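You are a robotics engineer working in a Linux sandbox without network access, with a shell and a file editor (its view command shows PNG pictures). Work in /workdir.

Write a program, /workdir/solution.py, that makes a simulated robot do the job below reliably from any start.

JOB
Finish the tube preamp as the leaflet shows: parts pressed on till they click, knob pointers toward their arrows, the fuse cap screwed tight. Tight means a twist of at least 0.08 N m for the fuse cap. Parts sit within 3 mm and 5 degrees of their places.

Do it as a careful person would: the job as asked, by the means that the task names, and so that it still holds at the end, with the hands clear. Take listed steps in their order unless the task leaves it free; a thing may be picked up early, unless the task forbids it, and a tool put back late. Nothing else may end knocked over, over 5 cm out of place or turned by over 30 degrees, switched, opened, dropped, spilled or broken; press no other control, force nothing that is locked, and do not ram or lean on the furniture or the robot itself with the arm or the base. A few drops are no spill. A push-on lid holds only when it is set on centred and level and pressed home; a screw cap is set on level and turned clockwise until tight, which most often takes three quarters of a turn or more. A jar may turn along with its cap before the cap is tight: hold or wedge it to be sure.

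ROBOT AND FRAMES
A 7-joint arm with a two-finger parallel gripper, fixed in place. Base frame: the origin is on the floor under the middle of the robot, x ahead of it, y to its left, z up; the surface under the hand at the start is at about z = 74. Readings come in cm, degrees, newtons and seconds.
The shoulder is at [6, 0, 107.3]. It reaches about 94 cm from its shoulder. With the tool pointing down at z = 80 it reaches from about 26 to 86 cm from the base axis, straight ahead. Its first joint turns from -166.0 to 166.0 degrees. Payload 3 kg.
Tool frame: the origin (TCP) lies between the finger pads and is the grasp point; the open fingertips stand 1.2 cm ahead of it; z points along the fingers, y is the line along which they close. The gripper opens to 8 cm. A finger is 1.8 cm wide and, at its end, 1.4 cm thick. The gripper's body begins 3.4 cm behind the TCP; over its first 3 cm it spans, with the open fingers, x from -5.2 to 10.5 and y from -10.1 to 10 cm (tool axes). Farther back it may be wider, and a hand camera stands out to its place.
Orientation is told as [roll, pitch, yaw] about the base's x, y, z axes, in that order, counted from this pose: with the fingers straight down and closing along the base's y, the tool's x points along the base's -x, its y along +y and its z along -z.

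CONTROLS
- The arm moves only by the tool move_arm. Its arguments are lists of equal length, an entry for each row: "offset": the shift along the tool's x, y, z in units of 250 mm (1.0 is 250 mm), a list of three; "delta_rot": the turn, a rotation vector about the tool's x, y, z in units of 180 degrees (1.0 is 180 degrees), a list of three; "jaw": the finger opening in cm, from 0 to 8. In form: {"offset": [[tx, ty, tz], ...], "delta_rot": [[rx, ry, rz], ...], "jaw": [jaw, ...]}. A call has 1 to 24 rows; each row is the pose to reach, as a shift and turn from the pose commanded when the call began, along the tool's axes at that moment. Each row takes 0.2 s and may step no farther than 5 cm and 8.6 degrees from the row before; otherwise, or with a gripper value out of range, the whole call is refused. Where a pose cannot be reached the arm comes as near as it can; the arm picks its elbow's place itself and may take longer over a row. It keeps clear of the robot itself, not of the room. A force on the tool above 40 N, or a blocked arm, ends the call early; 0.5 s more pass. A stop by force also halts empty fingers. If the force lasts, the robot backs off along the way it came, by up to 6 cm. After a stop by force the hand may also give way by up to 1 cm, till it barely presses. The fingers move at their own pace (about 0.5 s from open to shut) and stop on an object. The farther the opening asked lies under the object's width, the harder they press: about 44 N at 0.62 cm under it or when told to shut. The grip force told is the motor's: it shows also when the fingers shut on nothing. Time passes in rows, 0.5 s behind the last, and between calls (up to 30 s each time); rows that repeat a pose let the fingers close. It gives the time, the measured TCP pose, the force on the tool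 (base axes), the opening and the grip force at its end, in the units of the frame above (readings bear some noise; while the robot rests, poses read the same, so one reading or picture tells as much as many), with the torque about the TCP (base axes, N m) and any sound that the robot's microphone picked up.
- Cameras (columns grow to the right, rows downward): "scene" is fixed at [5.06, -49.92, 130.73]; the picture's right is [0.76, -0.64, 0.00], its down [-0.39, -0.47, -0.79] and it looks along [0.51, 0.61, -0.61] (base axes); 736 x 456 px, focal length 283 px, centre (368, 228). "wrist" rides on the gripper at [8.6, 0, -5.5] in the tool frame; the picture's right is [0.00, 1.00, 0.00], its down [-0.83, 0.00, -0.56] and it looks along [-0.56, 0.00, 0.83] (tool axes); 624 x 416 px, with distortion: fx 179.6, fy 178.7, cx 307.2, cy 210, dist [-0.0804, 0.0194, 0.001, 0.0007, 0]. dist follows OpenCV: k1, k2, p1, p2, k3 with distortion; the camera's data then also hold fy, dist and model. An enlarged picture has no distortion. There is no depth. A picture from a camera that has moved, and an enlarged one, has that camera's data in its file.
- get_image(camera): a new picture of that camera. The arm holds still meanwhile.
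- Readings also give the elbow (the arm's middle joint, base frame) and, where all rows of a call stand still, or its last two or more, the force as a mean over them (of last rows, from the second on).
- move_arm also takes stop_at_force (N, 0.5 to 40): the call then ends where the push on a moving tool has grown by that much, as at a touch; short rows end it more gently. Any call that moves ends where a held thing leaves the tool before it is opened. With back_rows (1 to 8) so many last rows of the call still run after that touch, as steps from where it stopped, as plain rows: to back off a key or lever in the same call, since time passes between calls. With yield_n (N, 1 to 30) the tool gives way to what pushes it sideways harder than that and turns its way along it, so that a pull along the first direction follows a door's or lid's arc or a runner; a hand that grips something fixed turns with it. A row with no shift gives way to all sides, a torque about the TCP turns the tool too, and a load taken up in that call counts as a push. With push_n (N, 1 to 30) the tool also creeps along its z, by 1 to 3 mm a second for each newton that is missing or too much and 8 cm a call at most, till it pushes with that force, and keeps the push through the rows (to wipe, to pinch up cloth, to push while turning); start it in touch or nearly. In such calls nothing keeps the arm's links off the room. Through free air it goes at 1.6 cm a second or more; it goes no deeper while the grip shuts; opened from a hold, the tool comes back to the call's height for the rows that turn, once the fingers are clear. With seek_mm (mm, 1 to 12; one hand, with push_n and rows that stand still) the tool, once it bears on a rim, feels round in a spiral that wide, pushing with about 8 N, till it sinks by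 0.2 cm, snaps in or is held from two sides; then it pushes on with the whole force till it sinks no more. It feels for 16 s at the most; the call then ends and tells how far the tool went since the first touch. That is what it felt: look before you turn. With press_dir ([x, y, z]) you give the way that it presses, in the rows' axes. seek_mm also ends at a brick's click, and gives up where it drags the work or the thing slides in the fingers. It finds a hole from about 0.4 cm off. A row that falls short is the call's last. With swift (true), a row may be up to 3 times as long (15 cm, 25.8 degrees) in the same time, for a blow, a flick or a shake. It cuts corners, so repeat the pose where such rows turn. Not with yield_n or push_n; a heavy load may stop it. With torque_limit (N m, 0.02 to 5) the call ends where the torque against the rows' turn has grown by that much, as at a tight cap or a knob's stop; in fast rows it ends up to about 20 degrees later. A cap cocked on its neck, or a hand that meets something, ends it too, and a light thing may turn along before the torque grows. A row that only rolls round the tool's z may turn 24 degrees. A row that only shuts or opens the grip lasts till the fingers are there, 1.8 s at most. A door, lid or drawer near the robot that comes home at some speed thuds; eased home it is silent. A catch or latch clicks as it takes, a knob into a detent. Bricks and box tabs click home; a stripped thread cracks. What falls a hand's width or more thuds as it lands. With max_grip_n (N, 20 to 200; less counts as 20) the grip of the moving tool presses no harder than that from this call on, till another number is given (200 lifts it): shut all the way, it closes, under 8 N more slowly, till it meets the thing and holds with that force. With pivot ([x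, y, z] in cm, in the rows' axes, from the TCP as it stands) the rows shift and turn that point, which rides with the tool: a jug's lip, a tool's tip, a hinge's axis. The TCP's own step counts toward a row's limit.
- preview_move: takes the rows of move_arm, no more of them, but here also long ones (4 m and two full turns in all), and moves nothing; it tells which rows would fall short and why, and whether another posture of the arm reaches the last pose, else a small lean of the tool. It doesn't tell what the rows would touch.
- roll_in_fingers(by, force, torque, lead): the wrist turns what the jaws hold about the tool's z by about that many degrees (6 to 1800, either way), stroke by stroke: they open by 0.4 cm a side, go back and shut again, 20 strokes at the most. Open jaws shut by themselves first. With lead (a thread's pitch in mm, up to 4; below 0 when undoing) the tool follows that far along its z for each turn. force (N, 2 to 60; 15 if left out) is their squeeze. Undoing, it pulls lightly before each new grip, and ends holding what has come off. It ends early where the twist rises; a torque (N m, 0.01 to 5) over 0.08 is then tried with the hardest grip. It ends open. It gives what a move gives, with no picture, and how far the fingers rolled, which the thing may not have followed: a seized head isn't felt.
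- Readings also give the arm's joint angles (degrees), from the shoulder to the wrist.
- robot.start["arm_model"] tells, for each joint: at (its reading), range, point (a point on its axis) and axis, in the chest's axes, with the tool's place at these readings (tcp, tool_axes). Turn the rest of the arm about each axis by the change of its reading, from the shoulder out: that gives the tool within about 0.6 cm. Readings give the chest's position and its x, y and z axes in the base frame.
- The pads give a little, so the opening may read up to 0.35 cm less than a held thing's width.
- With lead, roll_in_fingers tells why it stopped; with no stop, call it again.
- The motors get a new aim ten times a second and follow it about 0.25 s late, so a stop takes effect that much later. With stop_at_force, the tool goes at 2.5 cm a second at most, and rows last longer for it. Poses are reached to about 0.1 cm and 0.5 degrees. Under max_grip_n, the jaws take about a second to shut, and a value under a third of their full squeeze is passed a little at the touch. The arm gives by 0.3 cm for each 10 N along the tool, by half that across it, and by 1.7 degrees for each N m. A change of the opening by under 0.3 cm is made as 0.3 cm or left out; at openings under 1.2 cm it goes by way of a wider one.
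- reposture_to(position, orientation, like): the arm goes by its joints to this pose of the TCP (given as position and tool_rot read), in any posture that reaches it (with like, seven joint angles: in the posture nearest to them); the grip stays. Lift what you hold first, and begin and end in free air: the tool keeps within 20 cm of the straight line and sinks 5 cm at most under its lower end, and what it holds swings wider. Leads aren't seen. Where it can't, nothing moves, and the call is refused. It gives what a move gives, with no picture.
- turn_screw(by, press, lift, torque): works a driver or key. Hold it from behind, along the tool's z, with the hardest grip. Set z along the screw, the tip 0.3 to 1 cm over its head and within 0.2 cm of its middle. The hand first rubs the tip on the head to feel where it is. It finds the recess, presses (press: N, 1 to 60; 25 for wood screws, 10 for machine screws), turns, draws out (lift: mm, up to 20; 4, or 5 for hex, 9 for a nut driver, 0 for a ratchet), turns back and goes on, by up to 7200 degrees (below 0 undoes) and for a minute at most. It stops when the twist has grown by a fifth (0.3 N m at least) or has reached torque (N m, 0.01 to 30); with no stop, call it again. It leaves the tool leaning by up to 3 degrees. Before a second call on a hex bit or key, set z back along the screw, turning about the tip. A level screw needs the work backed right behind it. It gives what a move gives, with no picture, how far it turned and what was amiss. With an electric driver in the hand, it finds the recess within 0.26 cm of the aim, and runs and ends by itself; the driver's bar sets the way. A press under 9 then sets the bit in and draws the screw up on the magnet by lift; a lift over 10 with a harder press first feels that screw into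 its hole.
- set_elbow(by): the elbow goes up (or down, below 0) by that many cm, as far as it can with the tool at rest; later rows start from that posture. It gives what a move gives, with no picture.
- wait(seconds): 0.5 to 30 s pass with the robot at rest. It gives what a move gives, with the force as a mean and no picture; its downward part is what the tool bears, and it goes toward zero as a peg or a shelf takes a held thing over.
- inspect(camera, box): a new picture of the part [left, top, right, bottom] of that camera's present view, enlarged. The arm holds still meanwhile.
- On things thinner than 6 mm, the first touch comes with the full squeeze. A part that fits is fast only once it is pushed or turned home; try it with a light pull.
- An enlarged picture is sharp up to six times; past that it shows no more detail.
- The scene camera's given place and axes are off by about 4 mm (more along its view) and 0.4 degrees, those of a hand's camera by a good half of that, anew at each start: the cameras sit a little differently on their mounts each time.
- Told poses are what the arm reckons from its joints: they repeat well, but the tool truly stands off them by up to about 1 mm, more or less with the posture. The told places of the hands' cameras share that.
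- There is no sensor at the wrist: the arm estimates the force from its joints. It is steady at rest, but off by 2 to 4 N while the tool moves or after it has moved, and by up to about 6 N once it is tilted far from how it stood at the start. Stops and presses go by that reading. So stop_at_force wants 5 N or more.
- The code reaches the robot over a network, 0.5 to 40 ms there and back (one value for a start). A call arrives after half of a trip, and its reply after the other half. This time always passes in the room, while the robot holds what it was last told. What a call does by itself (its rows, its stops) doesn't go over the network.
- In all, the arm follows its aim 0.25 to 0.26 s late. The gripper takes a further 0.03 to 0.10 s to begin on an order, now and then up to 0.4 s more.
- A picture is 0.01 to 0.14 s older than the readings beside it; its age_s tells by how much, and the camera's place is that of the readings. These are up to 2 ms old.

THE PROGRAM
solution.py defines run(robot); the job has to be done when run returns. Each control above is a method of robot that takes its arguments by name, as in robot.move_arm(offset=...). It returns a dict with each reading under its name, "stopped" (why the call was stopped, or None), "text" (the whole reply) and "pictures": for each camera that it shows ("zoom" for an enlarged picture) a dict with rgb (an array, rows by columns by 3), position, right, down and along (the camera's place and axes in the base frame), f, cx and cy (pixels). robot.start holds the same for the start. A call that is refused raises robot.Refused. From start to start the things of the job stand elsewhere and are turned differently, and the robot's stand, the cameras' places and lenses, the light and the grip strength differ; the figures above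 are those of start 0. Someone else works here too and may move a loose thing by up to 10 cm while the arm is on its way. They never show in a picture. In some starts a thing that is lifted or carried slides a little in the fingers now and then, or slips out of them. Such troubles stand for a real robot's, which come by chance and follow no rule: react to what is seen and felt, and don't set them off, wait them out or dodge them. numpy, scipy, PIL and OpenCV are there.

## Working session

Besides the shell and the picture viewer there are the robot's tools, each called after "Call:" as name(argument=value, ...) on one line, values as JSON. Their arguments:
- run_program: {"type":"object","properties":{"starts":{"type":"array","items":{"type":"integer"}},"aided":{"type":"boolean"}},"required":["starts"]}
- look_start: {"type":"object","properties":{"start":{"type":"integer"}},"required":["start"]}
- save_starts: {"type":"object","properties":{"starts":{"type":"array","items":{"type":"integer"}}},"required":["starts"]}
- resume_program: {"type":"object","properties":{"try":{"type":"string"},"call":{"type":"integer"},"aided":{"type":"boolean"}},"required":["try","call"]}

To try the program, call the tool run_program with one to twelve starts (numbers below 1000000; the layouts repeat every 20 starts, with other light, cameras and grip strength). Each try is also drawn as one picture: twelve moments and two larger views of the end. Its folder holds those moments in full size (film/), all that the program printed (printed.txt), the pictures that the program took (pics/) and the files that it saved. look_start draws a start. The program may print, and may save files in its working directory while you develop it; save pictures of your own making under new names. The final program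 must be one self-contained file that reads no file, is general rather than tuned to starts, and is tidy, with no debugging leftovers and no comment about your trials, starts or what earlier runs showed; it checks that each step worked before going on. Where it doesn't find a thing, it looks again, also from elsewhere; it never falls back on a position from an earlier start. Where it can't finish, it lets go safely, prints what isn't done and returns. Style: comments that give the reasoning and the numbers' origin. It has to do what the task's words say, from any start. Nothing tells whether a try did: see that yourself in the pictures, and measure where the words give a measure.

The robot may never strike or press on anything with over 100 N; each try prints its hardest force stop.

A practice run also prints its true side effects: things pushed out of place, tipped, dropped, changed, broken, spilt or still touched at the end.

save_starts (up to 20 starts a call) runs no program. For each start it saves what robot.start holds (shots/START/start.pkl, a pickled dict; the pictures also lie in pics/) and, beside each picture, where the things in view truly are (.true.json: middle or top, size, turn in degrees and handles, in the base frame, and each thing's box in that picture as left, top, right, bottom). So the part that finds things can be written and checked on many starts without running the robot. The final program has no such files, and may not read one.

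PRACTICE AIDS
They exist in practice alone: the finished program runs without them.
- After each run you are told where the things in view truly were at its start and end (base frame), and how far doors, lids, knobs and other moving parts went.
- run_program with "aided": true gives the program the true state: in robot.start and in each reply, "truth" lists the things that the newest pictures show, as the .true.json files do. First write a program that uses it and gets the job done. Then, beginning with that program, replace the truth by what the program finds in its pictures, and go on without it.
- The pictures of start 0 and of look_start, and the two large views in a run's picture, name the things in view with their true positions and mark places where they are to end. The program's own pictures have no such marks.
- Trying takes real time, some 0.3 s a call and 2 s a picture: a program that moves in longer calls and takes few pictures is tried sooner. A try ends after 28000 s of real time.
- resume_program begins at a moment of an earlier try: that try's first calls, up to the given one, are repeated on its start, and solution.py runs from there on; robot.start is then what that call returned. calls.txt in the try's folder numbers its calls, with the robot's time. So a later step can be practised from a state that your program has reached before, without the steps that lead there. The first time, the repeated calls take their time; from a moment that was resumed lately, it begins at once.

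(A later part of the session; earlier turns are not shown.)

```bash
cd /workdir && cat src/00* src/10_geometry.py src/30_shapes.py
```

```text
"""Finishes the tube preamp in the leaflet's order.

The wrist camera finds the chassis, the trays and the parts by fitting their outlines to its
pictures. A planner picks grips that clear everything found. Parts that lie on their side are
first stood up on the mat; each is then taken from above, measured in the fingers, set into
its socket and pressed till it clicks.

Lengths are in cm, angles in degrees, forces in N. A pose is a 4 x 4 matrix.
"""
from dataclasses import dataclass

import cv2
import numpy as np
from scipy.spatial.transform import Rotation

# ---------------------------------------------------------------------------------------------
# Geometry
# ---------------------------------------------------------------------------------------------

X, Y, Z = np.eye(3)
DOWN = np.diag([-1.0, 1.0, -1.0])  # the tool's axes at roll = pitch = yaw = 0


def length(v):
    return np.linalg.norm(v, axis=-1)


def unit(v):
    return v / np.maximum(length(v), 1e-9)[..., None]


def wrap(angle):
    return (angle + 180) % 360 - 180


def spin(axis, angle):
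    """Rotation matrices about an axis, for one angle or an array of them."""
    vectors = np.asarray(angle, float)[..., None] * axis
    matrices = Rotation.from_rotvec(vectors.reshape(-1, 3), degrees=True).as_matrix()
    return matrices.reshape(vectors.shape + (3,))


def pose(rotation=np.eye(3), place=(0, 0, 0)):
    """Poses from rotations and places, which are broadcast against each other."""
    shape = np.broadcast_shapes(np.shape(rotation)[:-2], np.shape(place)[:-1])
    out = np.tile(np.eye(4), shape + (1, 1))
    out[..., :3, :3], out[..., :3, 3] = rotation, place
    return out


def shifted(poses, by):
    return pose(poses[..., :3, :3], poses[..., :3, 3] + by)


def carry(poses, points):
    """Points (n x 3) given in the poses' frames, in the frame that the poses are given in."""
    return points @ np.swapaxes(poses[..., :3, :3], -1, -2) + poses[..., None, :3, 3]


def point_of(poses, point):
    return poses[..., :3, :3] @ np.asarray(point, float) + poses[..., :3, 3]


def turn_between(start, end):
    """The rotation vectors, in the start's axes, that lead from one pose to others."""
    change = np.swapaxes(start[..., :3, :3], -1, -2) @ end[..., :3, :3]
    return Rotation.from_matrix(change).as_rotvec(degrees=True)


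def yaw_of(frame):
    return np.degrees(np.arctan2(frame[1, 0], frame[0, 0]))


def swing(start, end):
    """The shortest rotation that takes one unit vector to another."""
    axis = np.cross(start, end)
    if length(axis) < 1e-6:
        axis = np.cross(start, X if abs(start[0]) < 0.9 else Y)
    return spin(unit(axis), np.degrees(np.arccos(np.clip(start @ end, -1, 1))))


def grid(*axes):
    """Every combination of the given values, one to a row."""
    return np.stack(np.meshgrid(*axes, indexing="ij"), -1).reshape(-1, len(axes)).astype(float)


@dataclass
class Solid:
    """A box, or the cylinder along z that fits into it, about the origin of its frame."""
    frame: np.ndarray
    half: np.ndarray
    is_round: bool = False

    def at(self, frame):
        return Solid(frame @ self.frame, self.half, self.is_round)

    def distance(self, points):
        """The signed distance of points from the surface."""
        local = np.abs((points - self.frame[:3, 3]) @ self.frame[:3, :3])
        x, y, z = np.moveaxis(local, -1, 0)
        if self.is_round:
            over = [np.hypot(x, y) - self.half[0], z - self.half[2]]
        else:
            over = [x - self.half[0], y - self.half[1], z - self.half[2]]
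        outside = np.sqrt(sum(np.maximum(d, 0) ** 2 for d in over))
        return outside + np.minimum(np.maximum.reduce(over), 0)

    def skin(self, spacing):
        """Points on the surface, about `spacing` apart."""
        counts = 2 * np.ceil(self.half / spacing).astype(int) + 1
        cube = grid(*[np.linspace(-1, 1, n) for n in counts])
        cube = cube[np.abs(cube).max(1) == 1]
        if self.is_round:
            cube[:, :2] = unit(cube[:, :2]) * np.abs(cube[:, :2]).max(1, keepdims=True)
        return carry(self.frame, cube * self.half)

    def hides(self, points, eye):
        """Whether the lines of sight from the points to the eye pass through this solid.

        The first 0.1 of each line is left out, so that an edge is not hidden by its own body.
        """
        start = (points - self.frame[:3, 3]) @ self.frame[:3, :3]
        way = (eye - points) @ self.frame[:3, :3] + 1e-9
        cuts = np.array([-self.half - start, self.half - start]) / way
        enter = np.maximum(cuts.min(0).max(1), 0.1 / length(way))
        leave = np.minimum(cuts.max(0).min(1), 1)
        if not self.is_round:
            return enter < leave
        nearest = -(start[:, :2] * way[:, :2]).sum(1) / (way[:, :2] ** 2).sum(1)
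        nearest = start + np.clip(nearest, enter, leave)[:, None] * way
        return (enter < leave) & (length(nearest[:, :2]) < self.half[0])


def box(x, y, z):
    """The box between the given bounds."""
    low, high = np.array([x, y, z], float).T
    return Solid(pose(place=(low + high) / 2), (high - low) / 2)


def post(x, y, radius, z):
    """An upright cylinder between the bounds z."""
    half = np.array([radius, radius, (z[1] - z[0]) / 2])
    return Solid(pose(place=(x, y, (z[0] + z[1]) / 2)), half, True)


def clearance(solids, points, enough):
    """The least distance from the solids of each group of points (the last axis but one).

    Distances are followed only up to `enough`, which lets far groups be skipped.
    """
    groups = points.reshape((-1,) + points.shape[-2:])
    middles = groups.mean(1)
    radii = length(groups - middles[:, None]).max(1)
    least = np.full(len(groups), float(enough))
    for solid in solids:
        near = solid.distance(middles) - radii < least
        if near.any():
            least[near] = np.minimum(least[near], solid.distance(groups[near]).min(1))
    return least.reshape(points.shape[:-2])
# ---------------------------------------------------------------------------------------------
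# What the things look like. Sizes and tones were measured in the cameras' pictures, and the
# heights of the flat tops by touch.
# ---------------------------------------------------------------------------------------------

TABLE = 74.0  # the height of the bench top; the fixtures' frames lie in it
DECK = 4.8  # the top of the chassis
TRAY_FLOOR, TRAY_RIM, RACK = 0.5, 1.1, 1.9

WOOD, BEECH, TEAL = (0.72, 0.65, 0.54), (0.69, 0.58, 0.47), (0.43, 0.53, 0.51)
BLACK, DARK, GREY = (0.27, 0.27, 0.27), (0.36, 0.36, 0.36), (0.55, 0.55, 0.55)
PALE, WHITE = (0.67, 0.67, 0.68), (0.79, 0.76, 0.72)
ORANGE, RED, BLUE = (0.74, 0.51, 0.32), (0.74, 0.42, 0.38), (0.45, 0.54, 0.68)
GLASS, BROWN, CHARCOAL = (0.546, 0.528, 0.488), (0.35, 0.31, 0.29), (0.42, 0.41, 0.39)


@dataclass(eq=False)
class Fixture:
    """A thing that stands flat on the bench, or the bench itself.

    `patches` (x bounds, y bounds, tone) paint it as seen from above, at the height `level`.
    """
    name: str
    level: float
    patches: list
    edges: list
    solids: list
    middle = np.zeros(3)

    def outline(self, eye):
        return np.vstack(self.edges)


def square(x, y, half, tone):
    return (x - half, x + half), (y - half, y + half), tone


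def tray(name, tone, racks, stains=()):
    """A tray of 25 x 15 with a rim 0.6 thick, and wooden racks in it."""
    rims = [box((-12.5, 12.5), y, (0, TRAY_RIM)) for y in ((-7.5, -6.9), (6.9, 7.5))]
    rims += [box(x, (-7.5, 7.5), (0, TRAY_RIM)) for x in ((-12.5, -11.9), (11.9, 12.5))]
    return Fixture(
        name, RACK - 0.4,
        [((-12.5, 12.5), (-7.5, 7.5), tone), *[(x, y, BEECH) for x, y in racks], *stains],
        [rectangle((-12.5, 12.5), (-7.5, 7.5), TRAY_RIM - 0.2, inset=1),
         *[rectangle(x, y, RACK, inset=0.2) for x, y in racks]],
        [box((-12.5, 12.5), (-7.5, 7.5), (0, TRAY_FLOOR)), *rims,
         *[box(x, y, (0, RACK)) for x, y in racks]])


TUBE_TRAY = tray("tube tray", DARK, [((-10.2, 9.2), (1.3, 5.7))])
FITTINGS_TRAY = tray("fittings tray", PALE, [((5.1, 9.9), (-6, 5.9)), ((-10, -7), (-4.9, -1.9))],
                     [square(-7, 3.2, 1.2, BLUE), square(0, 3.2, 1.2, RED),
                      square(7.5, 3.2, 1.5, ORANGE), square(-1, -3.4, 1.1, DARK),
                      square(7.5, -3.4, 1.4, DARK)])

# The bench's x runs toward the wall. The mat is a mere print; the bin, the two trays of patch
# leads and the cloth belong to the bench's furniture and are only kept clear of.
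MAT = (-36, 2), (-15, 31)
BIN = (-9.7, 20.7), (44.3, 67.7)
LEAD_TRAYS = [((15.5, 38.5), (24.5, 41.5)), ((15.5, 38.5), (-48.5, -23.5))]
BENCH = Fixture(
    "bench", 0.0,
    [((-40, 40), (-68, 68), WOOD), (*MAT, DARK), (*BIN, TEAL), ((19, 40), (-21, 21), WHITE),
     *[(x, y, GREY) for x, y in LEAD_TRAYS], ((-12, 12), (18, 32), DARK),
     ((-12, 12), (-32, -18), PALE), ((-13, 7), (-10, 10), TEAL), ((-5, 12), (-65, -50), ORANGE)],
    [rectangle(*MAT, 0, LIGHT_RIGHT), line((-40.5, -68, 0), (-40.5, 68, 0), count=24),
     *[rectangle(x, y, 0.5, inset=1) for x, y in LEAD_TRAYS]],
    [box((-40.5, 40.5), (-68, 68), (-4, 0)), box((40.5, 50), (-150, 150), (-4, 150)),
     box(*BIN, (0, 9.5)), box((-8, 15), (-68, -47), (0, 7)),
     *[box(x, y, (0, 0.9)) for x, y in LEAD_TRAYS],
     *[box((17, 38), (y[0] + 1.8, y[1] - 1.8), (0, 1.6)) for _, y in LEAD_TRAYS]])

# The leaflet is 42 wide and leans back by 27 degrees from its foot, which is its frame's y axis.
LEAFLET = Fixture(
    "leaflet", 0.2,
    [((-2.5, 1.5), (-23, 23), WOOD), ((0, 1.5), (-21, 21), WHITE)],
    [line((0, -21, 0.2), (0, 21, 0.2), count=30)],
    [box((-0.1, 12), (-21.2, 21.2), (-6, 30)).at(pose(spin(Y, 27)))])

# Sockets in the chassis frame, whose y runs toward the back, where the dials' arrows are.
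V1, V2, V3, V4, INPUT = (-10, 0), (-4, 0), (2, 0), (0, 5.3), (-7, 5.3)
HOLDER, GAIN, LEVEL = (9.5, -4), (-8.5, -5), (-0.5, -5)


def dial(x, y):
    """The 13 ticks that are printed round a knob's shaft."""
    middle = np.array([x, y, DECK])
    return [line(middle + 1.68 * out, middle + 1.88 * out, STROKE, 2)
            for out in spin(Z, np.linspace(-135, 135, 13)) @ Y]


CHASSIS = Fixture(
    "chassis", DECK,
    [((-15.5, 15.5), (-10.3, 10.3), GREY), ((-13.4, 13.4), (-8.2, 8.2), TEAL),
     square(9.5, 4.3, 2.9, BLACK), square(*HOLDER, 0.9, BLACK),
     *[square(*at, 1.5, BROWN) for at in (INPUT, V4)],
     *[square(*at, 1.3, WHITE) for at in (V1, V2, V3)]],
    [rectangle((-13.36, 13.36), (-8.17, 8.17), DECK, inset=0.5) * ([1] * 7 + [0.3]),
     *[ring(*at, DECK + 1.06, radius, style) for at in (V1, V2, V3)
       for radius, style in ((1.14, LIGHT_LEFT), (0.64, LIGHT_RIGHT))],
     *[ring(*at, DECK + 1.35, radius, style) for at in (INPUT, V4)
       for radius, style in ((1.565, STEP), (0.99, LIGHT_RIGHT))],
     ring(*HOLDER, DECK + 1.8, 0.67, LIGHT_LEFT), ring(*HOLDER, DECK + 1.8, 0.32, LIGHT_RIGHT, 16),
     *dial(*GAIN), *dial(*LEVEL)],
    [box((-13.5, 13.5), (-8.25, 8.25), (0, DECK)), box((6.2, 13), (1, 7.6), (0, DECK + 5)),
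     *[post(*at, 1.2, (0, DECK + 1.06)) for at in (V1, V2, V3)],
     *[post(*at, 1.6, (0, DECK + 1.35)) for at in (INPUT, V4)],
     post(*HOLDER, 0.7, (0, DECK + 1.8)), *[post(*at, 0.5, (0, DECK + 1.4)) for at in (GAIN, LEVEL)]])


@dataclass(eq=False)
class Kind:
    """A kind of part: a body of revolution about its z axis, with its foot at the origin."""
    name: str
    profile: list  # (height, radius) from the foot to the top, without the pins
    rings: list  # (height, radius, style) of the circles that show on its surface
    paint: tuple  # its own tone and the heights between which it has it; None for a shiny part
    holds: tuple  # the heights at which the fingers may take it, the best first
    rim: float  # the height of its foot over the deck where it meets its socket
    home: float  # the same, once it is home
    pins: tuple = (0, 0)  # their length and the radius of their circle
    taper: float = 0.0  # how much its axis slopes when it lies on its side
    pointer: bool = False  # whether a white stripe runs along +y on its top

    def __post_init__(self):
        self.heights, self.radii = np.array(self.profile, float).T
        self.height, self.radius = self.heights[-1], self.radii.max()
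        self.middle = Z * self.height / 2
        self.solids = [post(0, 0, max(r0, r1), (h0, h1))
                       for (h0, r0), (h1, r1) in zip(self.profile, self.profile[1:]) if h1 > h0]
        if self.pins[0]:
            self.solids.append(post(0, 0, self.pins[1], (0, self.pins[0])))
        self.skin = np.vstack([solid.skin(1.2) for solid in self.solids])

    def radius_at(self, height):
        rising = self.heights + 1e-4 * np.arange(len(self.heights))
        return np.interp(height, rising, self.radii, 0, 0)

    def outline(self, eye):
        """The silhouette and the rings that an eye sees; both are in the part's frame."""
        corners = np.c_[self.heights, self.radii]
        runs = np.diff(corners, axis=0)
        normals = unit(np.c_[-runs[:, 1], runs[:, 0]])  # along the axis, and outward
        bearing, away = np.degrees(np.arctan2(eye[1], eye[0])), max(length(eye[:2]), 1e-6)
        rows = [ring(0, 0, *mark) for mark in self.rings]
        # A corner of the profile is on the silhouette where just one of its faces shows.
        for (height, radius), faces in zip(corners[1:-1], zip(normals, normals[1:])):
            circle = ring(0, 0, height, radius)
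            sight = eye - circle[:, :3]
            outward = (sight[:, :2] * circle[:, :2]).sum(1) / radius
            below, above = (n[0] * sight[:, 2] + n[1] * outward > 0 for n in faces)
            rows.append(circle[below != above] * ([1] * 7 + [min(radius, 1)]))
        # A face is on it along the two lines where the sight grazes it.
        for corner, run, normal in zip(corners, runs, normals):
            count = int(run[0] / 0.22)
            if count == 0:
                continue
            height, radius = (corner + run * (np.arange(count)[:, None] + 0.5) / count).T
            cosine = (radius + normal[0] * (height - eye[2]) / normal[1]) / away
            for side in (1, -1):
                out = spin(Z, bearing + side * np.degrees(np.arccos(np.clip(cosine, -1, 1)))) @ X
                rows.append(np.c_[radius[:, None] * out + height[:, None] * Z,
                                  unit(run[1] * out + run[0] * Z), np.full(count, STEP),
                                  np.ones(count)][np.abs(cosine) < 0.95])
        if self.pointer:
            rows += [line((x, 0.25, self.height), (x, 0.95, self.height), style, 8)
                     for x, style in ((0.09, LIGHT_LEFT), (-0.09, LIGHT_RIGHT))]
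        rows = np.vstack(rows)
        # Points are dropped where their line of sight runs through the body.
        steps = np.array([0.15, 0.3, 0.6, 1, 1.5, 2.2, 3, 4, 5.5])[:, None]
        sight = rows[:, None, :3] + steps * unit(eye - rows[:, :3])[:, None]
        return rows[(length(sight[..., :2]) > self.radius_at(sight[..., 2]) - 0.04).all(1)]


def dome(height, radius, top):
    angles = np.radians([0, 25, 50, 75, 90])
    return list(zip(height + (top - height) * np.sin(angles), radius * np.cos(angles)))


def knob(name, tone):
    return Kind(name, [(0, 0), (0, 1.45), (0.3, 1.45), (0.3, 1.1), (2, 1.03), (2, 0)],
                [(0.3, 1.45, STEP), (2, 1.03, STEP)], (tone, 0.6, 1.8),
                holds=(1.9, 1.4), rim=1.4, home=0.2, taper=0.25, pointer=True)


TRANSFORMER = Kind(
    "transformer",
    [(1.1, 0), (1.1, 1.6), (1.9, 1.6), (1.9, 1.71), (6, 1.71), (6.25, 1.58), (6.4, 1.25), (6.4, 0)],
    [(1.9, 1.71, STEP)], (ORANGE, 2.6, 5.8),
    holds=(5.3, 4.2), rim=1.35, home=0.26, pins=(1.1, 0.9))
LARGE_TUBE = Kind(
    "large tube", [(1.1, 0), (1.1, 1.59), (3.05, 1.59), (3.05, 1.49), *dome(7.05, 1.49, 8.45)],
    [(3.05, 1.5, STEP), (7.05, 1.49, STEP)], (GLASS, 3.8, 6.4),
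    holds=(6.3, 5), rim=1.35, home=0.26, pins=(1.1, 0.9))
SMALL_TUBE = Kind(
    "small tube", [(0.7, 0), (0.7, 1.05), *dome(4.35, 1.05, 5.3)],
    [(4.35, 1.05, STEP), (1.52, 1.02, STROKE), (4, 1.02, STROKE)], (GLASS, 1.2, 4),
    holds=(3.7, 4.1, 3.1, 2.4), rim=1.06, home=0.36, pins=(0.7, 0.57))
SHIELD = Kind(
    "shield", [(0, 0), (0, 1.32), (5.55, 1.32), (5.8, 0.915), (5.8, 0)],
    [(5.55, 1.32, LIGHT_LEFT), (5.8, 0.915, LIGHT_RIGHT), (1.4, 1.34, STROKE), (4.7, 1.34, STROKE)],
    None, holds=(4.7, 3.8, 2.8), rim=1.06, home=0.13)
FUSE = Kind(
    "fuse", [(0, 0), (0, 0.3), (3.2, 0.3), (3.2, 0)],
    [(3.2, 0.3, STEP), (2.58, 0.3, STEP), (0.62, 0.3, STEP)], None,
    holds=(3.3, 2.6), rim=1.8, home=0.0)
FUSE_CAP = Kind(
    "fuse cap", [(0, 0), (0, 1.11), (3.15, 1.11), (3.15, 0)], [], (CHARCOAL, 0.5, 2.8),
    holds=(2.6, 1.9), rim=1.8, home=0.9)
GAIN_KNOB, LEVEL_KNOB = knob("gain knob", RED), knob("level knob", BLUE)cat: 'src/00*': No such file or directory
```

```bash
cd /workdir && cat src/20_vision.py src/40_finding.py
```

```text
# ---------------------------------------------------------------------------------------------
# Fitting outlines to pictures
# ---------------------------------------------------------------------------------------------

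# An outline is an array with a row for each point: place (3), tangent (3), style, weight.
# The style says what a picture shows there: any step in colour, a step that is lighter on the
# left or on the right of the tangent, or a thin light line.
STEP, LIGHT_LEFT, LIGHT_RIGHT, STROKE = 0, 1, -1, 2

FAINT = 0.025  # a step in tone that counts half: about three times the cameras' grain

# How far the wrist camera may sit off its told place (cm) and axes (degrees), by the manual.
MOUNT_SPREAD = np.array([0.12, 0.12, 0.3, 0.15, 0.15, 0.15])


def ring(x, y, z, radius, style=STEP, count=24):
    out = spin(Z, np.arange(count) * 360 / count)[:, :, 0]
    return np.c_[[x, y, z] + radius * out, np.cross(Z, out), np.full(count, style), np.ones(count)]


def line(start, end, style=STEP, count=12):
    way = np.subtract(end, start, dtype=float)
    points = start + (np.arange(count)[:, None] + 0.5) / count * way
    return np.c_[points, np.tile(unit(way), (count, 1)), np.full(count, style), np.ones(count)]


def rectangle(x, y, z, style=STEP, inset=0.0):
    """A level rectangle, run anticlockwise, without the `inset` next to each corner."""
    corners = np.array([[x[0], y[0], z], [x[1], y[0], z], [x[1], y[1], z], [x[0], y[1], z]])
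    return np.vstack([line(a + inset * unit(b - a), b - inset * unit(b - a), style, 16)
                      for a, b in zip(corners, np.roll(corners, -1, 0))])


def shade_and_hues(tone):
    red, green, blue = np.moveaxis(np.asarray(tone, np.float32), -1, 0)
    lightness = (red + green + blue) / 3 + 1e-3
    return np.stack([np.log(lightness + 0.05), (red - blue) / lightness,
                     (green - (red + blue) / 2) / lightness], -1)


class View:
    """A picture without distortion, and where it was taken from.

    `mount` corrects the camera's told place and axes; all wrist views share one such array.
    `hand` holds the solids of the robot's own hand, which hide what lies behind them.
    `light` is the factor by which the light and the camera tint each channel's tone.
    """

    def __init__(self, picture, mount, hand=(), light=1.0):
        # The square root evens out the grain between dark and light places.
        tone = np.sqrt(picture["rgb"].astype(np.float32) / 255)
        self.tone = cv2.GaussianBlur(tone, (0, 0), 0.9)
        self.told_eye = np.array(picture["position"], float)
        self.told_axes = Rotation.from_matrix(
            [picture["right"], picture["down"], picture["along"]]).as_matrix()
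        self.focal = picture["f"]
        self.centre = np.array([picture["cx"], picture["cy"]]) - 0.5  # told from pixel corners
        self.mount, self.hand, self.light = mount, list(hand), light
        self.tints = {}

    @property
    def eye(self):
        return self.told_eye + self.mount[:3] @ self.told_axes

    @property
    def axes(self):
        return Rotation.from_rotvec(self.mount[3:], degrees=True).as_matrix() @ self.told_axes

    def project(self, points):
        seen = (points - self.eye) @ self.axes.T
        return self.centre + self.focal * seen[..., :2] / np.maximum(seen[..., 2:], 0.1)

    def contains(self, pixels):
        height, width = self.tone.shape[:2]
        return ((pixels > 2) & (pixels < (width - 3, height - 3))).all(-1)

    def shows(self, points, solids=()):
        """Whether the points are in the picture, and hidden neither by solids nor the hand."""
        shown, eye = self.contains(self.project(points)), self.eye
        for solid in [*solids, *self.hand]:
            shown &= ~solid.hides(points, eye)
        return shown

    def sample(self, pixels, image=None):
        """The tone, or another image of the same size, at any array of pixel places."""
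        image = self.tone if image is None else image
        count = pixels.size // 2
        rows = np.zeros((count // 1024 + 1, 1024, 2), np.float32)  # remap wants a modest 2-D map
        rows.reshape(-1, 2)[:count] = pixels.reshape(-1, 2)
        values = cv2.remap(image, rows, None, cv2.INTER_LINEAR, borderMode=cv2.BORDER_REPLICATE)
        return values.reshape(-1, image.shape[2])[:count].reshape(*pixels.shape[:-1], image.shape[2])

    def tint(self, tone):
        """An image of how nearly (0 to 1) each pixel has a tone.

        Shade changes the lightness by a fifth or so, and the hues for each unit of it hardly at
        all: by what the grain leaves, and by a part of their own strength.
        """
        if tone not in self.tints:
            known = shade_and_hues(tone)
            strength = max(length(known[1:]) - 0.1, 0)
            leeway = np.array([0.2, 0.05, 0.014]) + strength * np.array([0.25, 0.35, 0.15])
            seen = shade_and_hues(cv2.GaussianBlur(self.tone, (0, 0), 1.3) / self.light)
            miss = (((seen - known) / leeway) ** 2).sum(-1, keepdims=True)
            self.tints[tone] = np.float32(np.exp(-miss))
        return self.tints[tone]

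    def edges_near(self, outline, reach):
        """Looks across the outline for the nearest clear edge, within about `reach` cm.

        Returns the normals in the picture, how far along them the edges lie, how well each
        counts (0 to 1), and the reach in pixels.
        """
        points, style = outline[:, :3], outline[:, 6:7]
        pixels = self.project(points)
        tangent = unit(self.project(points + 0.01 * outline[:, 3:6]) - pixels)
        normal = tangent[:, ::-1] * (1, -1)
        width = max(reach * self.focal / np.median(length(points - self.eye)), 0.9)
        steps = np.arange(-int(2.5 * width) - 3, int(2.5 * width) + 4.0)
        across = pixels[:, None] + steps[:, None] * normal[:, None]
        strip = sum(self.sample(across + k * tangent[:, None]) for k in (-1.5, 0, 1.5)) / 3
        rise = strip[:, 3:-1] - strip[:, 1:-3]
        ridge = (2 * strip[:, 2:-2] - strip[:, 4:] - strip[:, :-4]).mean(2)
        signed = np.maximum(np.where(style == STROKE, ridge, style * rise.mean(2)), 0)
        strength = np.where(style == STEP, np.sqrt((rise ** 2).mean(2)), signed)
        before, here, after = strength[:, :-2], strength[:, 1:-1], strength[:, 2:]
        bend = np.minimum(before - 2 * here + after, -1e-9)
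        offset = steps[3:-3] + np.clip((before - after) / (2 * bend), -0.5, 0.5)
        worth = ((here >= before) & (here > after)) * here ** 2 / (here ** 2 + FAINT ** 2)
        worth = worth * np.exp(-(offset / width) ** 2 / 2)
        best = np.arange(len(worth)), worth.argmax(1)
        return normal, offset[best], worth[best], width


def visible_outline(shape, frame, view, solids):
    """The outline of a shape at a pose, as far as the view can show it."""
    rows = shape.outline(point_of(np.linalg.inv(frame), view.eye))
    rows = np.c_[carry(frame, rows[:, :3]), rows[:, 3:6] @ frame[:3, :3].T, rows[:, 6:]]
    return rows[view.shows(rows[:, :3], solids)]


def fit(shape, frame, views, spread, reaches, solids=(), about=None, calibrate=False):
    """Moves a shape till its outline lies on the views' edges (Gauss-Newton with a prior).

    `spread` is how far it may be off in shift and turn, along and about the axes of the pose
    `about` (the base's axes at the shape's middle, if left out). There is a round for each of
    the shrinking `reaches`. With `calibrate`, the camera's mount is corrected as well.
    Returns the pose, and the share of the outline that met an edge in the last round.
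    """
    about = pose(place=point_of(frame, shape.middle)) if about is None else about
    pivot, axes = about[:3, 3], about[:3, :3]
    stiffness = np.r_[spread, MOUNT_SPREAD * calibrate + 1e-6] ** -2.0
    moved, first_mount = np.zeros(6), views[0].mount.copy()
    for reach in reaches:
        matrix = np.diag(stiffness)
        pull = -stiffness * np.r_[moved, views[0].mount - first_mount]
        met = total = 0.0
        for view in views:
            rows = visible_outline(shape, frame, view, solids)
            if len(rows) == 0:
                continue
            normal, offset, worth, width = view.edges_near(rows, reach)
            seen = (rows[:, :3] - view.eye) @ view.axes.T
            # The pixels that each point moves along its normal for a cm, in the camera's axes.
            slope = np.c_[normal, -(normal * seen[:, :2]).sum(1) / seen[:, 2]]
            slope *= view.focal / seen[:, 2:]
            shift = slope @ view.axes
            turn = np.radians(np.cross(rows[:, :3] - pivot, shift))
            jacobian = np.c_[shift @ axes, turn @ axes, -slope, np.radians(np.cross(seen, slope))]
            weighted = jacobian.T * worth * rows[:, 7] / width ** 2
            matrix += weighted @ jacobian
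            pull += weighted @ offset
            met, total = met + worth @ rows[:, 7], total + rows[:, 7].sum()
        step = np.linalg.solve(matrix, pull)
        moved += step[:6]
        rotation = Rotation.from_rotvec(axes @ step[3:6], degrees=True).as_matrix()
        frame = pose(rotation, pivot + axes @ step[:3] - rotation @ pivot) @ frame
        pivot = pivot + axes @ step[:3]
        if calibrate:
            views[0].mount += step[6:]
    # A shape of which next to nothing shows has not been found.
    return frame, met / max(total, 25)


def plan_view(views, points):
    """The mean tone that the views show at points, and whether any of them shows each."""
    total, count = 0.0, 0.0
    for view in views:
        shown = view.shows(points)[:, None]
        total, count = total + shown * view.sample(view.project(points)), count + shown
    return total / np.maximum(count, 1), count[:, 0] > 0
# ---------------------------------------------------------------------------------------------
# Finding things of which the place is not known yet
# ---------------------------------------------------------------------------------------------

def features(tone):
    """Lightness and two hues. The hues count threefold: the light changes them least."""
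    red, green, blue = np.moveaxis(np.asarray(tone, np.float32), -1, 0)
    return np.stack([(red + green + blue) / 3, 3 * (red - green), 3 * (green - blue)], -1)


def match_fixture(fixture, views, centre, span, step, yaws):
    """Correlates a fixture's painting with a plan view, within `span` of the centre pose.

    Returns the best pose and its normalised correlation; what no view shows adds nothing to it.
    """
    extent = np.hypot(*np.abs([patch[:2] for patch in fixture.patches]).max((0, 2)))
    inner, border = int(span / step), int(extent / step) + 1
    ticks = step * np.arange(-inner - border, inner + border + 1)
    tone, shown = plan_view(views, carry(centre, grid(ticks, ticks, [fixture.level])))
    shown = shown.reshape(len(ticks), len(ticks), 1).astype(np.float32)
    plan = features(tone).reshape(len(ticks), len(ticks), 3) * shown
    cells = grid(ticks[inner:-inner], ticks[inner:-inner], [0]).reshape(2 * border + 1, -1, 3)

    def total(image, kernel):
        return cv2.matchTemplate(np.float32(image), np.float32(kernel), cv2.TM_CCORR)

    best = centre, -1.0
    for yaw in yaws:
        x, y, _ = np.moveaxis(cells @ spin(Z, yaw), -1, 0)
        painting = np.zeros(cells.shape)
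        for (x0, x1), (y0, y1), colour in fixture.patches:
            painting[(x0 < x) & (x < x1) & (y0 < y) & (y < y1)] = colour
        mask = painting[..., :1] > 0
        painting = features(painting)
        painting = (painting - painting[mask[..., 0]].mean(0)) * mask
        count = np.maximum(total(shown, mask), 1)
        product, scatter = total(plan, painting), total((plan ** 2).sum(2), mask)
        for channel in range(3):
            level = total(plan[..., channel], mask)
            product -= level * total(shown, painting[..., channel]) / count
            scatter -= level ** 2 / count
        energy = (painting ** 2).sum()
        # The floor under the scatter keeps a blank place from matching by its grain.
        score = product / np.sqrt(energy * np.maximum(scatter, 0.2 * energy))
        cell = np.unravel_index(score.argmax(), score.shape)
        if score[cell] > best[1]:
            place = step * (np.array([*cell, inner]) - inner)
            best = centre @ pose(spin(Z, yaw), place), float(score[cell])
    return best


class Spotter:
    """Scores many guesses of a part's place and axis at once, against several views."""

    def __init__(self, kind, views, solids, blur):
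        self.kind, self.views, self.solids = kind, views, solids
        tone, low, high = kind.paint or (None, 0, kind.height)
        body = grid([0], 0.55 * kind.radius_at(high) * np.arange(-1, 2), np.linspace(low, high, 4))
        # For every 10 degrees between the axis and the line of sight: 32 points of the outline
        # and 12 of the body, flattened to complex numbers (along the axis as it appears, across).
        places, tangents = [], []
        for turn in spin(Y, np.arange(0.01, 181, 10)):
            rows = kind.outline(kind.middle + 30 * turn @ Z)
            share = np.cumsum(rows[:, 7])
            rows = rows[np.searchsorted(share, (np.arange(32) + 0.5) / 32 * share[-1])]
            flat = -turn @ X + 1j * Y
            places.append((np.vstack([rows[:, :3], body]) - kind.middle) @ flat)
            tangents.append(rows[:, 3:6] @ flat)
        self.places, self.tangents = np.complex64(places), np.complex64(tangents)
        self.edges, self.tints = [], []
        for view in views:
            pixels = max(blur * view.focal * abs(view.axes[2, 2] / (view.eye[2] - TABLE)), 0.7)
            # An edge is told by its doubled angle, so that its two senses count alike.
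            dx, dy = (cv2.Sobel(view.tone, cv2.CV_32F, *way) / 4 for way in ((1, 0), (0, 1)))
            doubled = -((dx + 1j * dy) ** 2).mean(2)
            doubled *= 1.5 * pixels / (np.abs(doubled) + FAINT ** 2)
            edges = cv2.GaussianBlur(np.float32(np.dstack([doubled.real, doubled.imag])), (0, 0), pixels)
            # Many edges close together count no more than a single clear one.
            self.edges.append(edges / np.maximum(length(edges), 1)[..., None])
            tint = view.tint(tone) if tone else np.ones_like(view.tone[..., :1])
            self.tints.append(cv2.GaussianBlur(tint, (0, 0), pixels)[..., None])

    def shown(self, view, middles):
        shown = view.contains(view.project(middles))
        fronts = middles[shown] + self.kind.radius * unit(view.eye - middles[shown])
        shown[shown] = view.shows(fronts, self.solids)
        return shown

    def tinted(self, middles):
        """How much of the part's tone the views show at these points."""
        shown = [self.shown(view, middles) for view in self.views]
        tints = [view.sample(view.project(middles), tint)[:, 0]
                 for view, tint in zip(self.views, self.tints)]
        return np.multiply(shown, tints).sum(0) / (np.sum(shown, 0) + 0.5)

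    def score(self, middles, axes):
        total, count = np.zeros(len(middles)), np.zeros(len(middles))
        for view, edges, tint in zip(self.views, self.edges, self.tints):
            shown = self.shown(view, middles)
            middle, axis, sight = middles[shown], axes[shown], unit(view.eye - middles[shown])
            across = unit(np.cross(axis, sight))
            centre, along, side = (np.complex64(view.project(middle + way) @ (1, 1j))[:, None]
                                   for way in (0, np.cross(sight, across), across))
            along, side = along - centre, side - centre
            entry = np.rint(np.degrees(np.arccos(np.clip((axis * sight).sum(1), -1, 1))) / 10)
            place, tangent = self.places[entry.astype(int)], self.tangents[entry.astype(int)]
            pixels = centre + place.real * along + place.imag * side
            pixels = np.stack([pixels.real, pixels.imag], -1)
            doubled = (tangent.real * along + tangent.imag * side) ** 2
            found = view.sample(pixels[:, :32], edges)
            agreement = found[..., 0] * doubled.real + found[..., 1] * doubled.imag
            agreement = (agreement / (np.abs(doubled) + 1e-6)).mean(1)
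            tinted = view.sample(pixels[:, 32:], tint).mean((1, 2))
            total[shown] += np.sqrt(np.maximum(agreement, 0) * (0.1 + tinted))
            count[shown] += 1
        return (total / (count + 0.2)) ** 2  # by the roots, so that the views have to agree


def resting_poses(kind, places, solids):
    """Middles and axes of a part that stands, lies or leans at each of the places (x, y)."""
    def rise(tilt):
        return ((kind.middle - kind.skin) @ spin(Y, tilt)[2]).max()

    rests = [(Z, rise(0)), (Z, rise(0) - kind.pins[0]), (-Z, rise(180))]  # the second: in a rack
    for yaw in range(0, 360, 20):
        rests += [(spin(Z, yaw) @ spin(Y, tilt) @ Z, rise(tilt)) for tilt in (68, 90, 112)]
        rests.append((spin(Z, yaw) @ X, rise(90) + 0.6))  # across a rim
    floor = floor_under(places, solids)
    middles = np.vstack([np.c_[places, floor + height] for _, height in rests])
    return middles, np.repeat([axis for axis, _ in rests], len(places), 0)


def floor_under(places, solids):
    """The height of the highest wide, level top at each place (x, y)."""
    floor = np.full(len(places), TABLE)
    for solid in solids:
        top = solid.frame[2, 3] + solid.half[2]
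        if solid.frame[2, 2] > 0.999 and solid.half[:2].min() > 1.4 and not solid.is_round:
            under = solid.distance(np.c_[places, np.full(len(places), top)]) < 0.01
            floor[under] = np.maximum(floor[under], top)
    return floor


LOOSE = np.array([0.5, 0.5, 0.5, 10, 10, 10])  # the spread of a part that has been spotted
FINE_REACHES = (0.2, 0.12, 0.08, 0.05, 0.04)


def tint_of(kind, frame, views, solids):
    """How well (0 to 1) the views show a part's own tone on it; a middling value if it has none."""
    if kind.paint is None:
        return 0.7
    tone, low, high = kind.paint
    body = carry(frame, np.vstack([ring(0, 0, height, 0.5 * kind.radius_at(high), count=6)[:, :3]
                                   for height in np.linspace(low, high, 5)]))
    tints = [view.sample(view.project(body), view.tint(tone))
             [view.shows(body + kind.radius * unit(view.eye - body), solids)] for view in views]
    return float(np.vstack(tints).sum() / max(sum(map(len, tints)), 1))


def fit_part(kind, frame, views, solids, reaches=FINE_REACHES, spread=LOOSE):
    """Fits a part's outline; returns its pose and how sure (0 to 1) it is to be that part."""
    middle = point_of(frame, kind.middle)
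    views = [view for view in views if view.contains(view.project(middle))]
    solids = [solid for solid in solids if solid.distance(middle) < 10]  # the views are steep
    if not views:
        return frame, 0.0
    frame, share = fit(kind, frame, views, spread, reaches, solids)
    return frame, share * min(0.5 + tint_of(kind, frame, views, solids), 1)


def spot_parts(kind, views, centre, span, solids, count, apart):
    """Poses of parts of a kind within `span` of a point, and how sure each is; the best first.

    Resting poses on a grid are scored against blurred edges, and `count` of the best, at least
    `apart` from each other or turned differently, are then fitted.
    """
    step = min(0.5, kind.radius, span / 7)
    places = grid(*[np.arange(at - span, at + span, step) for at in centre[:2]])
    places = places[length(places - centre[:2]) < span]
    spotter = Spotter(kind, views, solids, 0.4 * step)
    floor = floor_under(places, solids)
    lying, standing = (np.c_[places, floor + up] for up in (kind.radius + 0.3, kind.height / 2))
    free = clearance(solids, lying[:, None], 1) > 0.3 * kind.radius
    places = places[free & (np.maximum(spotter.tinted(lying), spotter.tinted(standing)) > 0.1)]
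    if len(places) == 0:
        return []
    middles, axes = resting_poses(kind, places, solids)
    chunks = np.array_split(np.arange(len(middles)), len(middles) // 20000 + 1)
    scores = np.concatenate([spotter.score(middles[chunk], axes[chunk]) for chunk in chunks])
    found, rest = [], np.argsort(-scores)
    while len(rest) and len(found) < count:
        middle, axis = middles[rest[0]], axes[rest[0]]
        frame = pose(swing(Z, axis), middle - axis * kind.height / 2)
        found.append(fit_part(kind, frame, views, solids, (0.25, 0.15, 0.1, 0.07)))
        rest = rest[(length(middles[rest] - middle) > apart) | (length(axes[rest] - axis) > apart / 2)]
    return sorted(found, key=lambda spotted: -spotted[1])


def pin_down(kind, views, centre, span, solids):
    """The pose of a part near a point in close views, and how sure it is.

    A spotted pose may be end for end, or shifted along the axis from one ring to the next,
    so those are tried too.
    """
    fits = [(None, 0.0)]
    for frame, _ in spot_parts(kind, views, centre, span, solids, 30, 0.6)[:3]:
        for flip, shift in grid((0, 180), (-0.5, 0, 0.5)):
            change = pose(spin(X, flip), kind.middle + shift * Z) @ pose(place=-kind.middle)
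            fits.append(fit_part(kind, frame @ change, views, solids))
    return max(fits, key=lambda found: found[1])


def at_rest(kind, frame, solids):
    """A fitted pose, tidied by what is known of a part that rests on something.

    One that is nearly upright is upright. One that lies gets a level y axis, so that grips
    counted from it close level. None is sunk into the floor, which is where fits err most.
    """
    middle, axis = point_of(frame, kind.middle), frame[:3, 2]
    if axis[2] > 0.99:
        rotation = swing(axis, Z) @ frame[:3, :3]
    else:
        level = unit(np.cross(Z + 1e-6 * X, axis))
        rotation = np.c_[np.cross(level, axis), level, axis]
    frame = pose(rotation, middle - rotation @ kind.middle)
    skin = carry(frame, kind.skin)
    sunk = (floor_under(skin[:, :2], solids) - skin[:, 2]).max()
    return shifted(frame, Z * sunk) if 0 < sunk < 0.3 else frame
```

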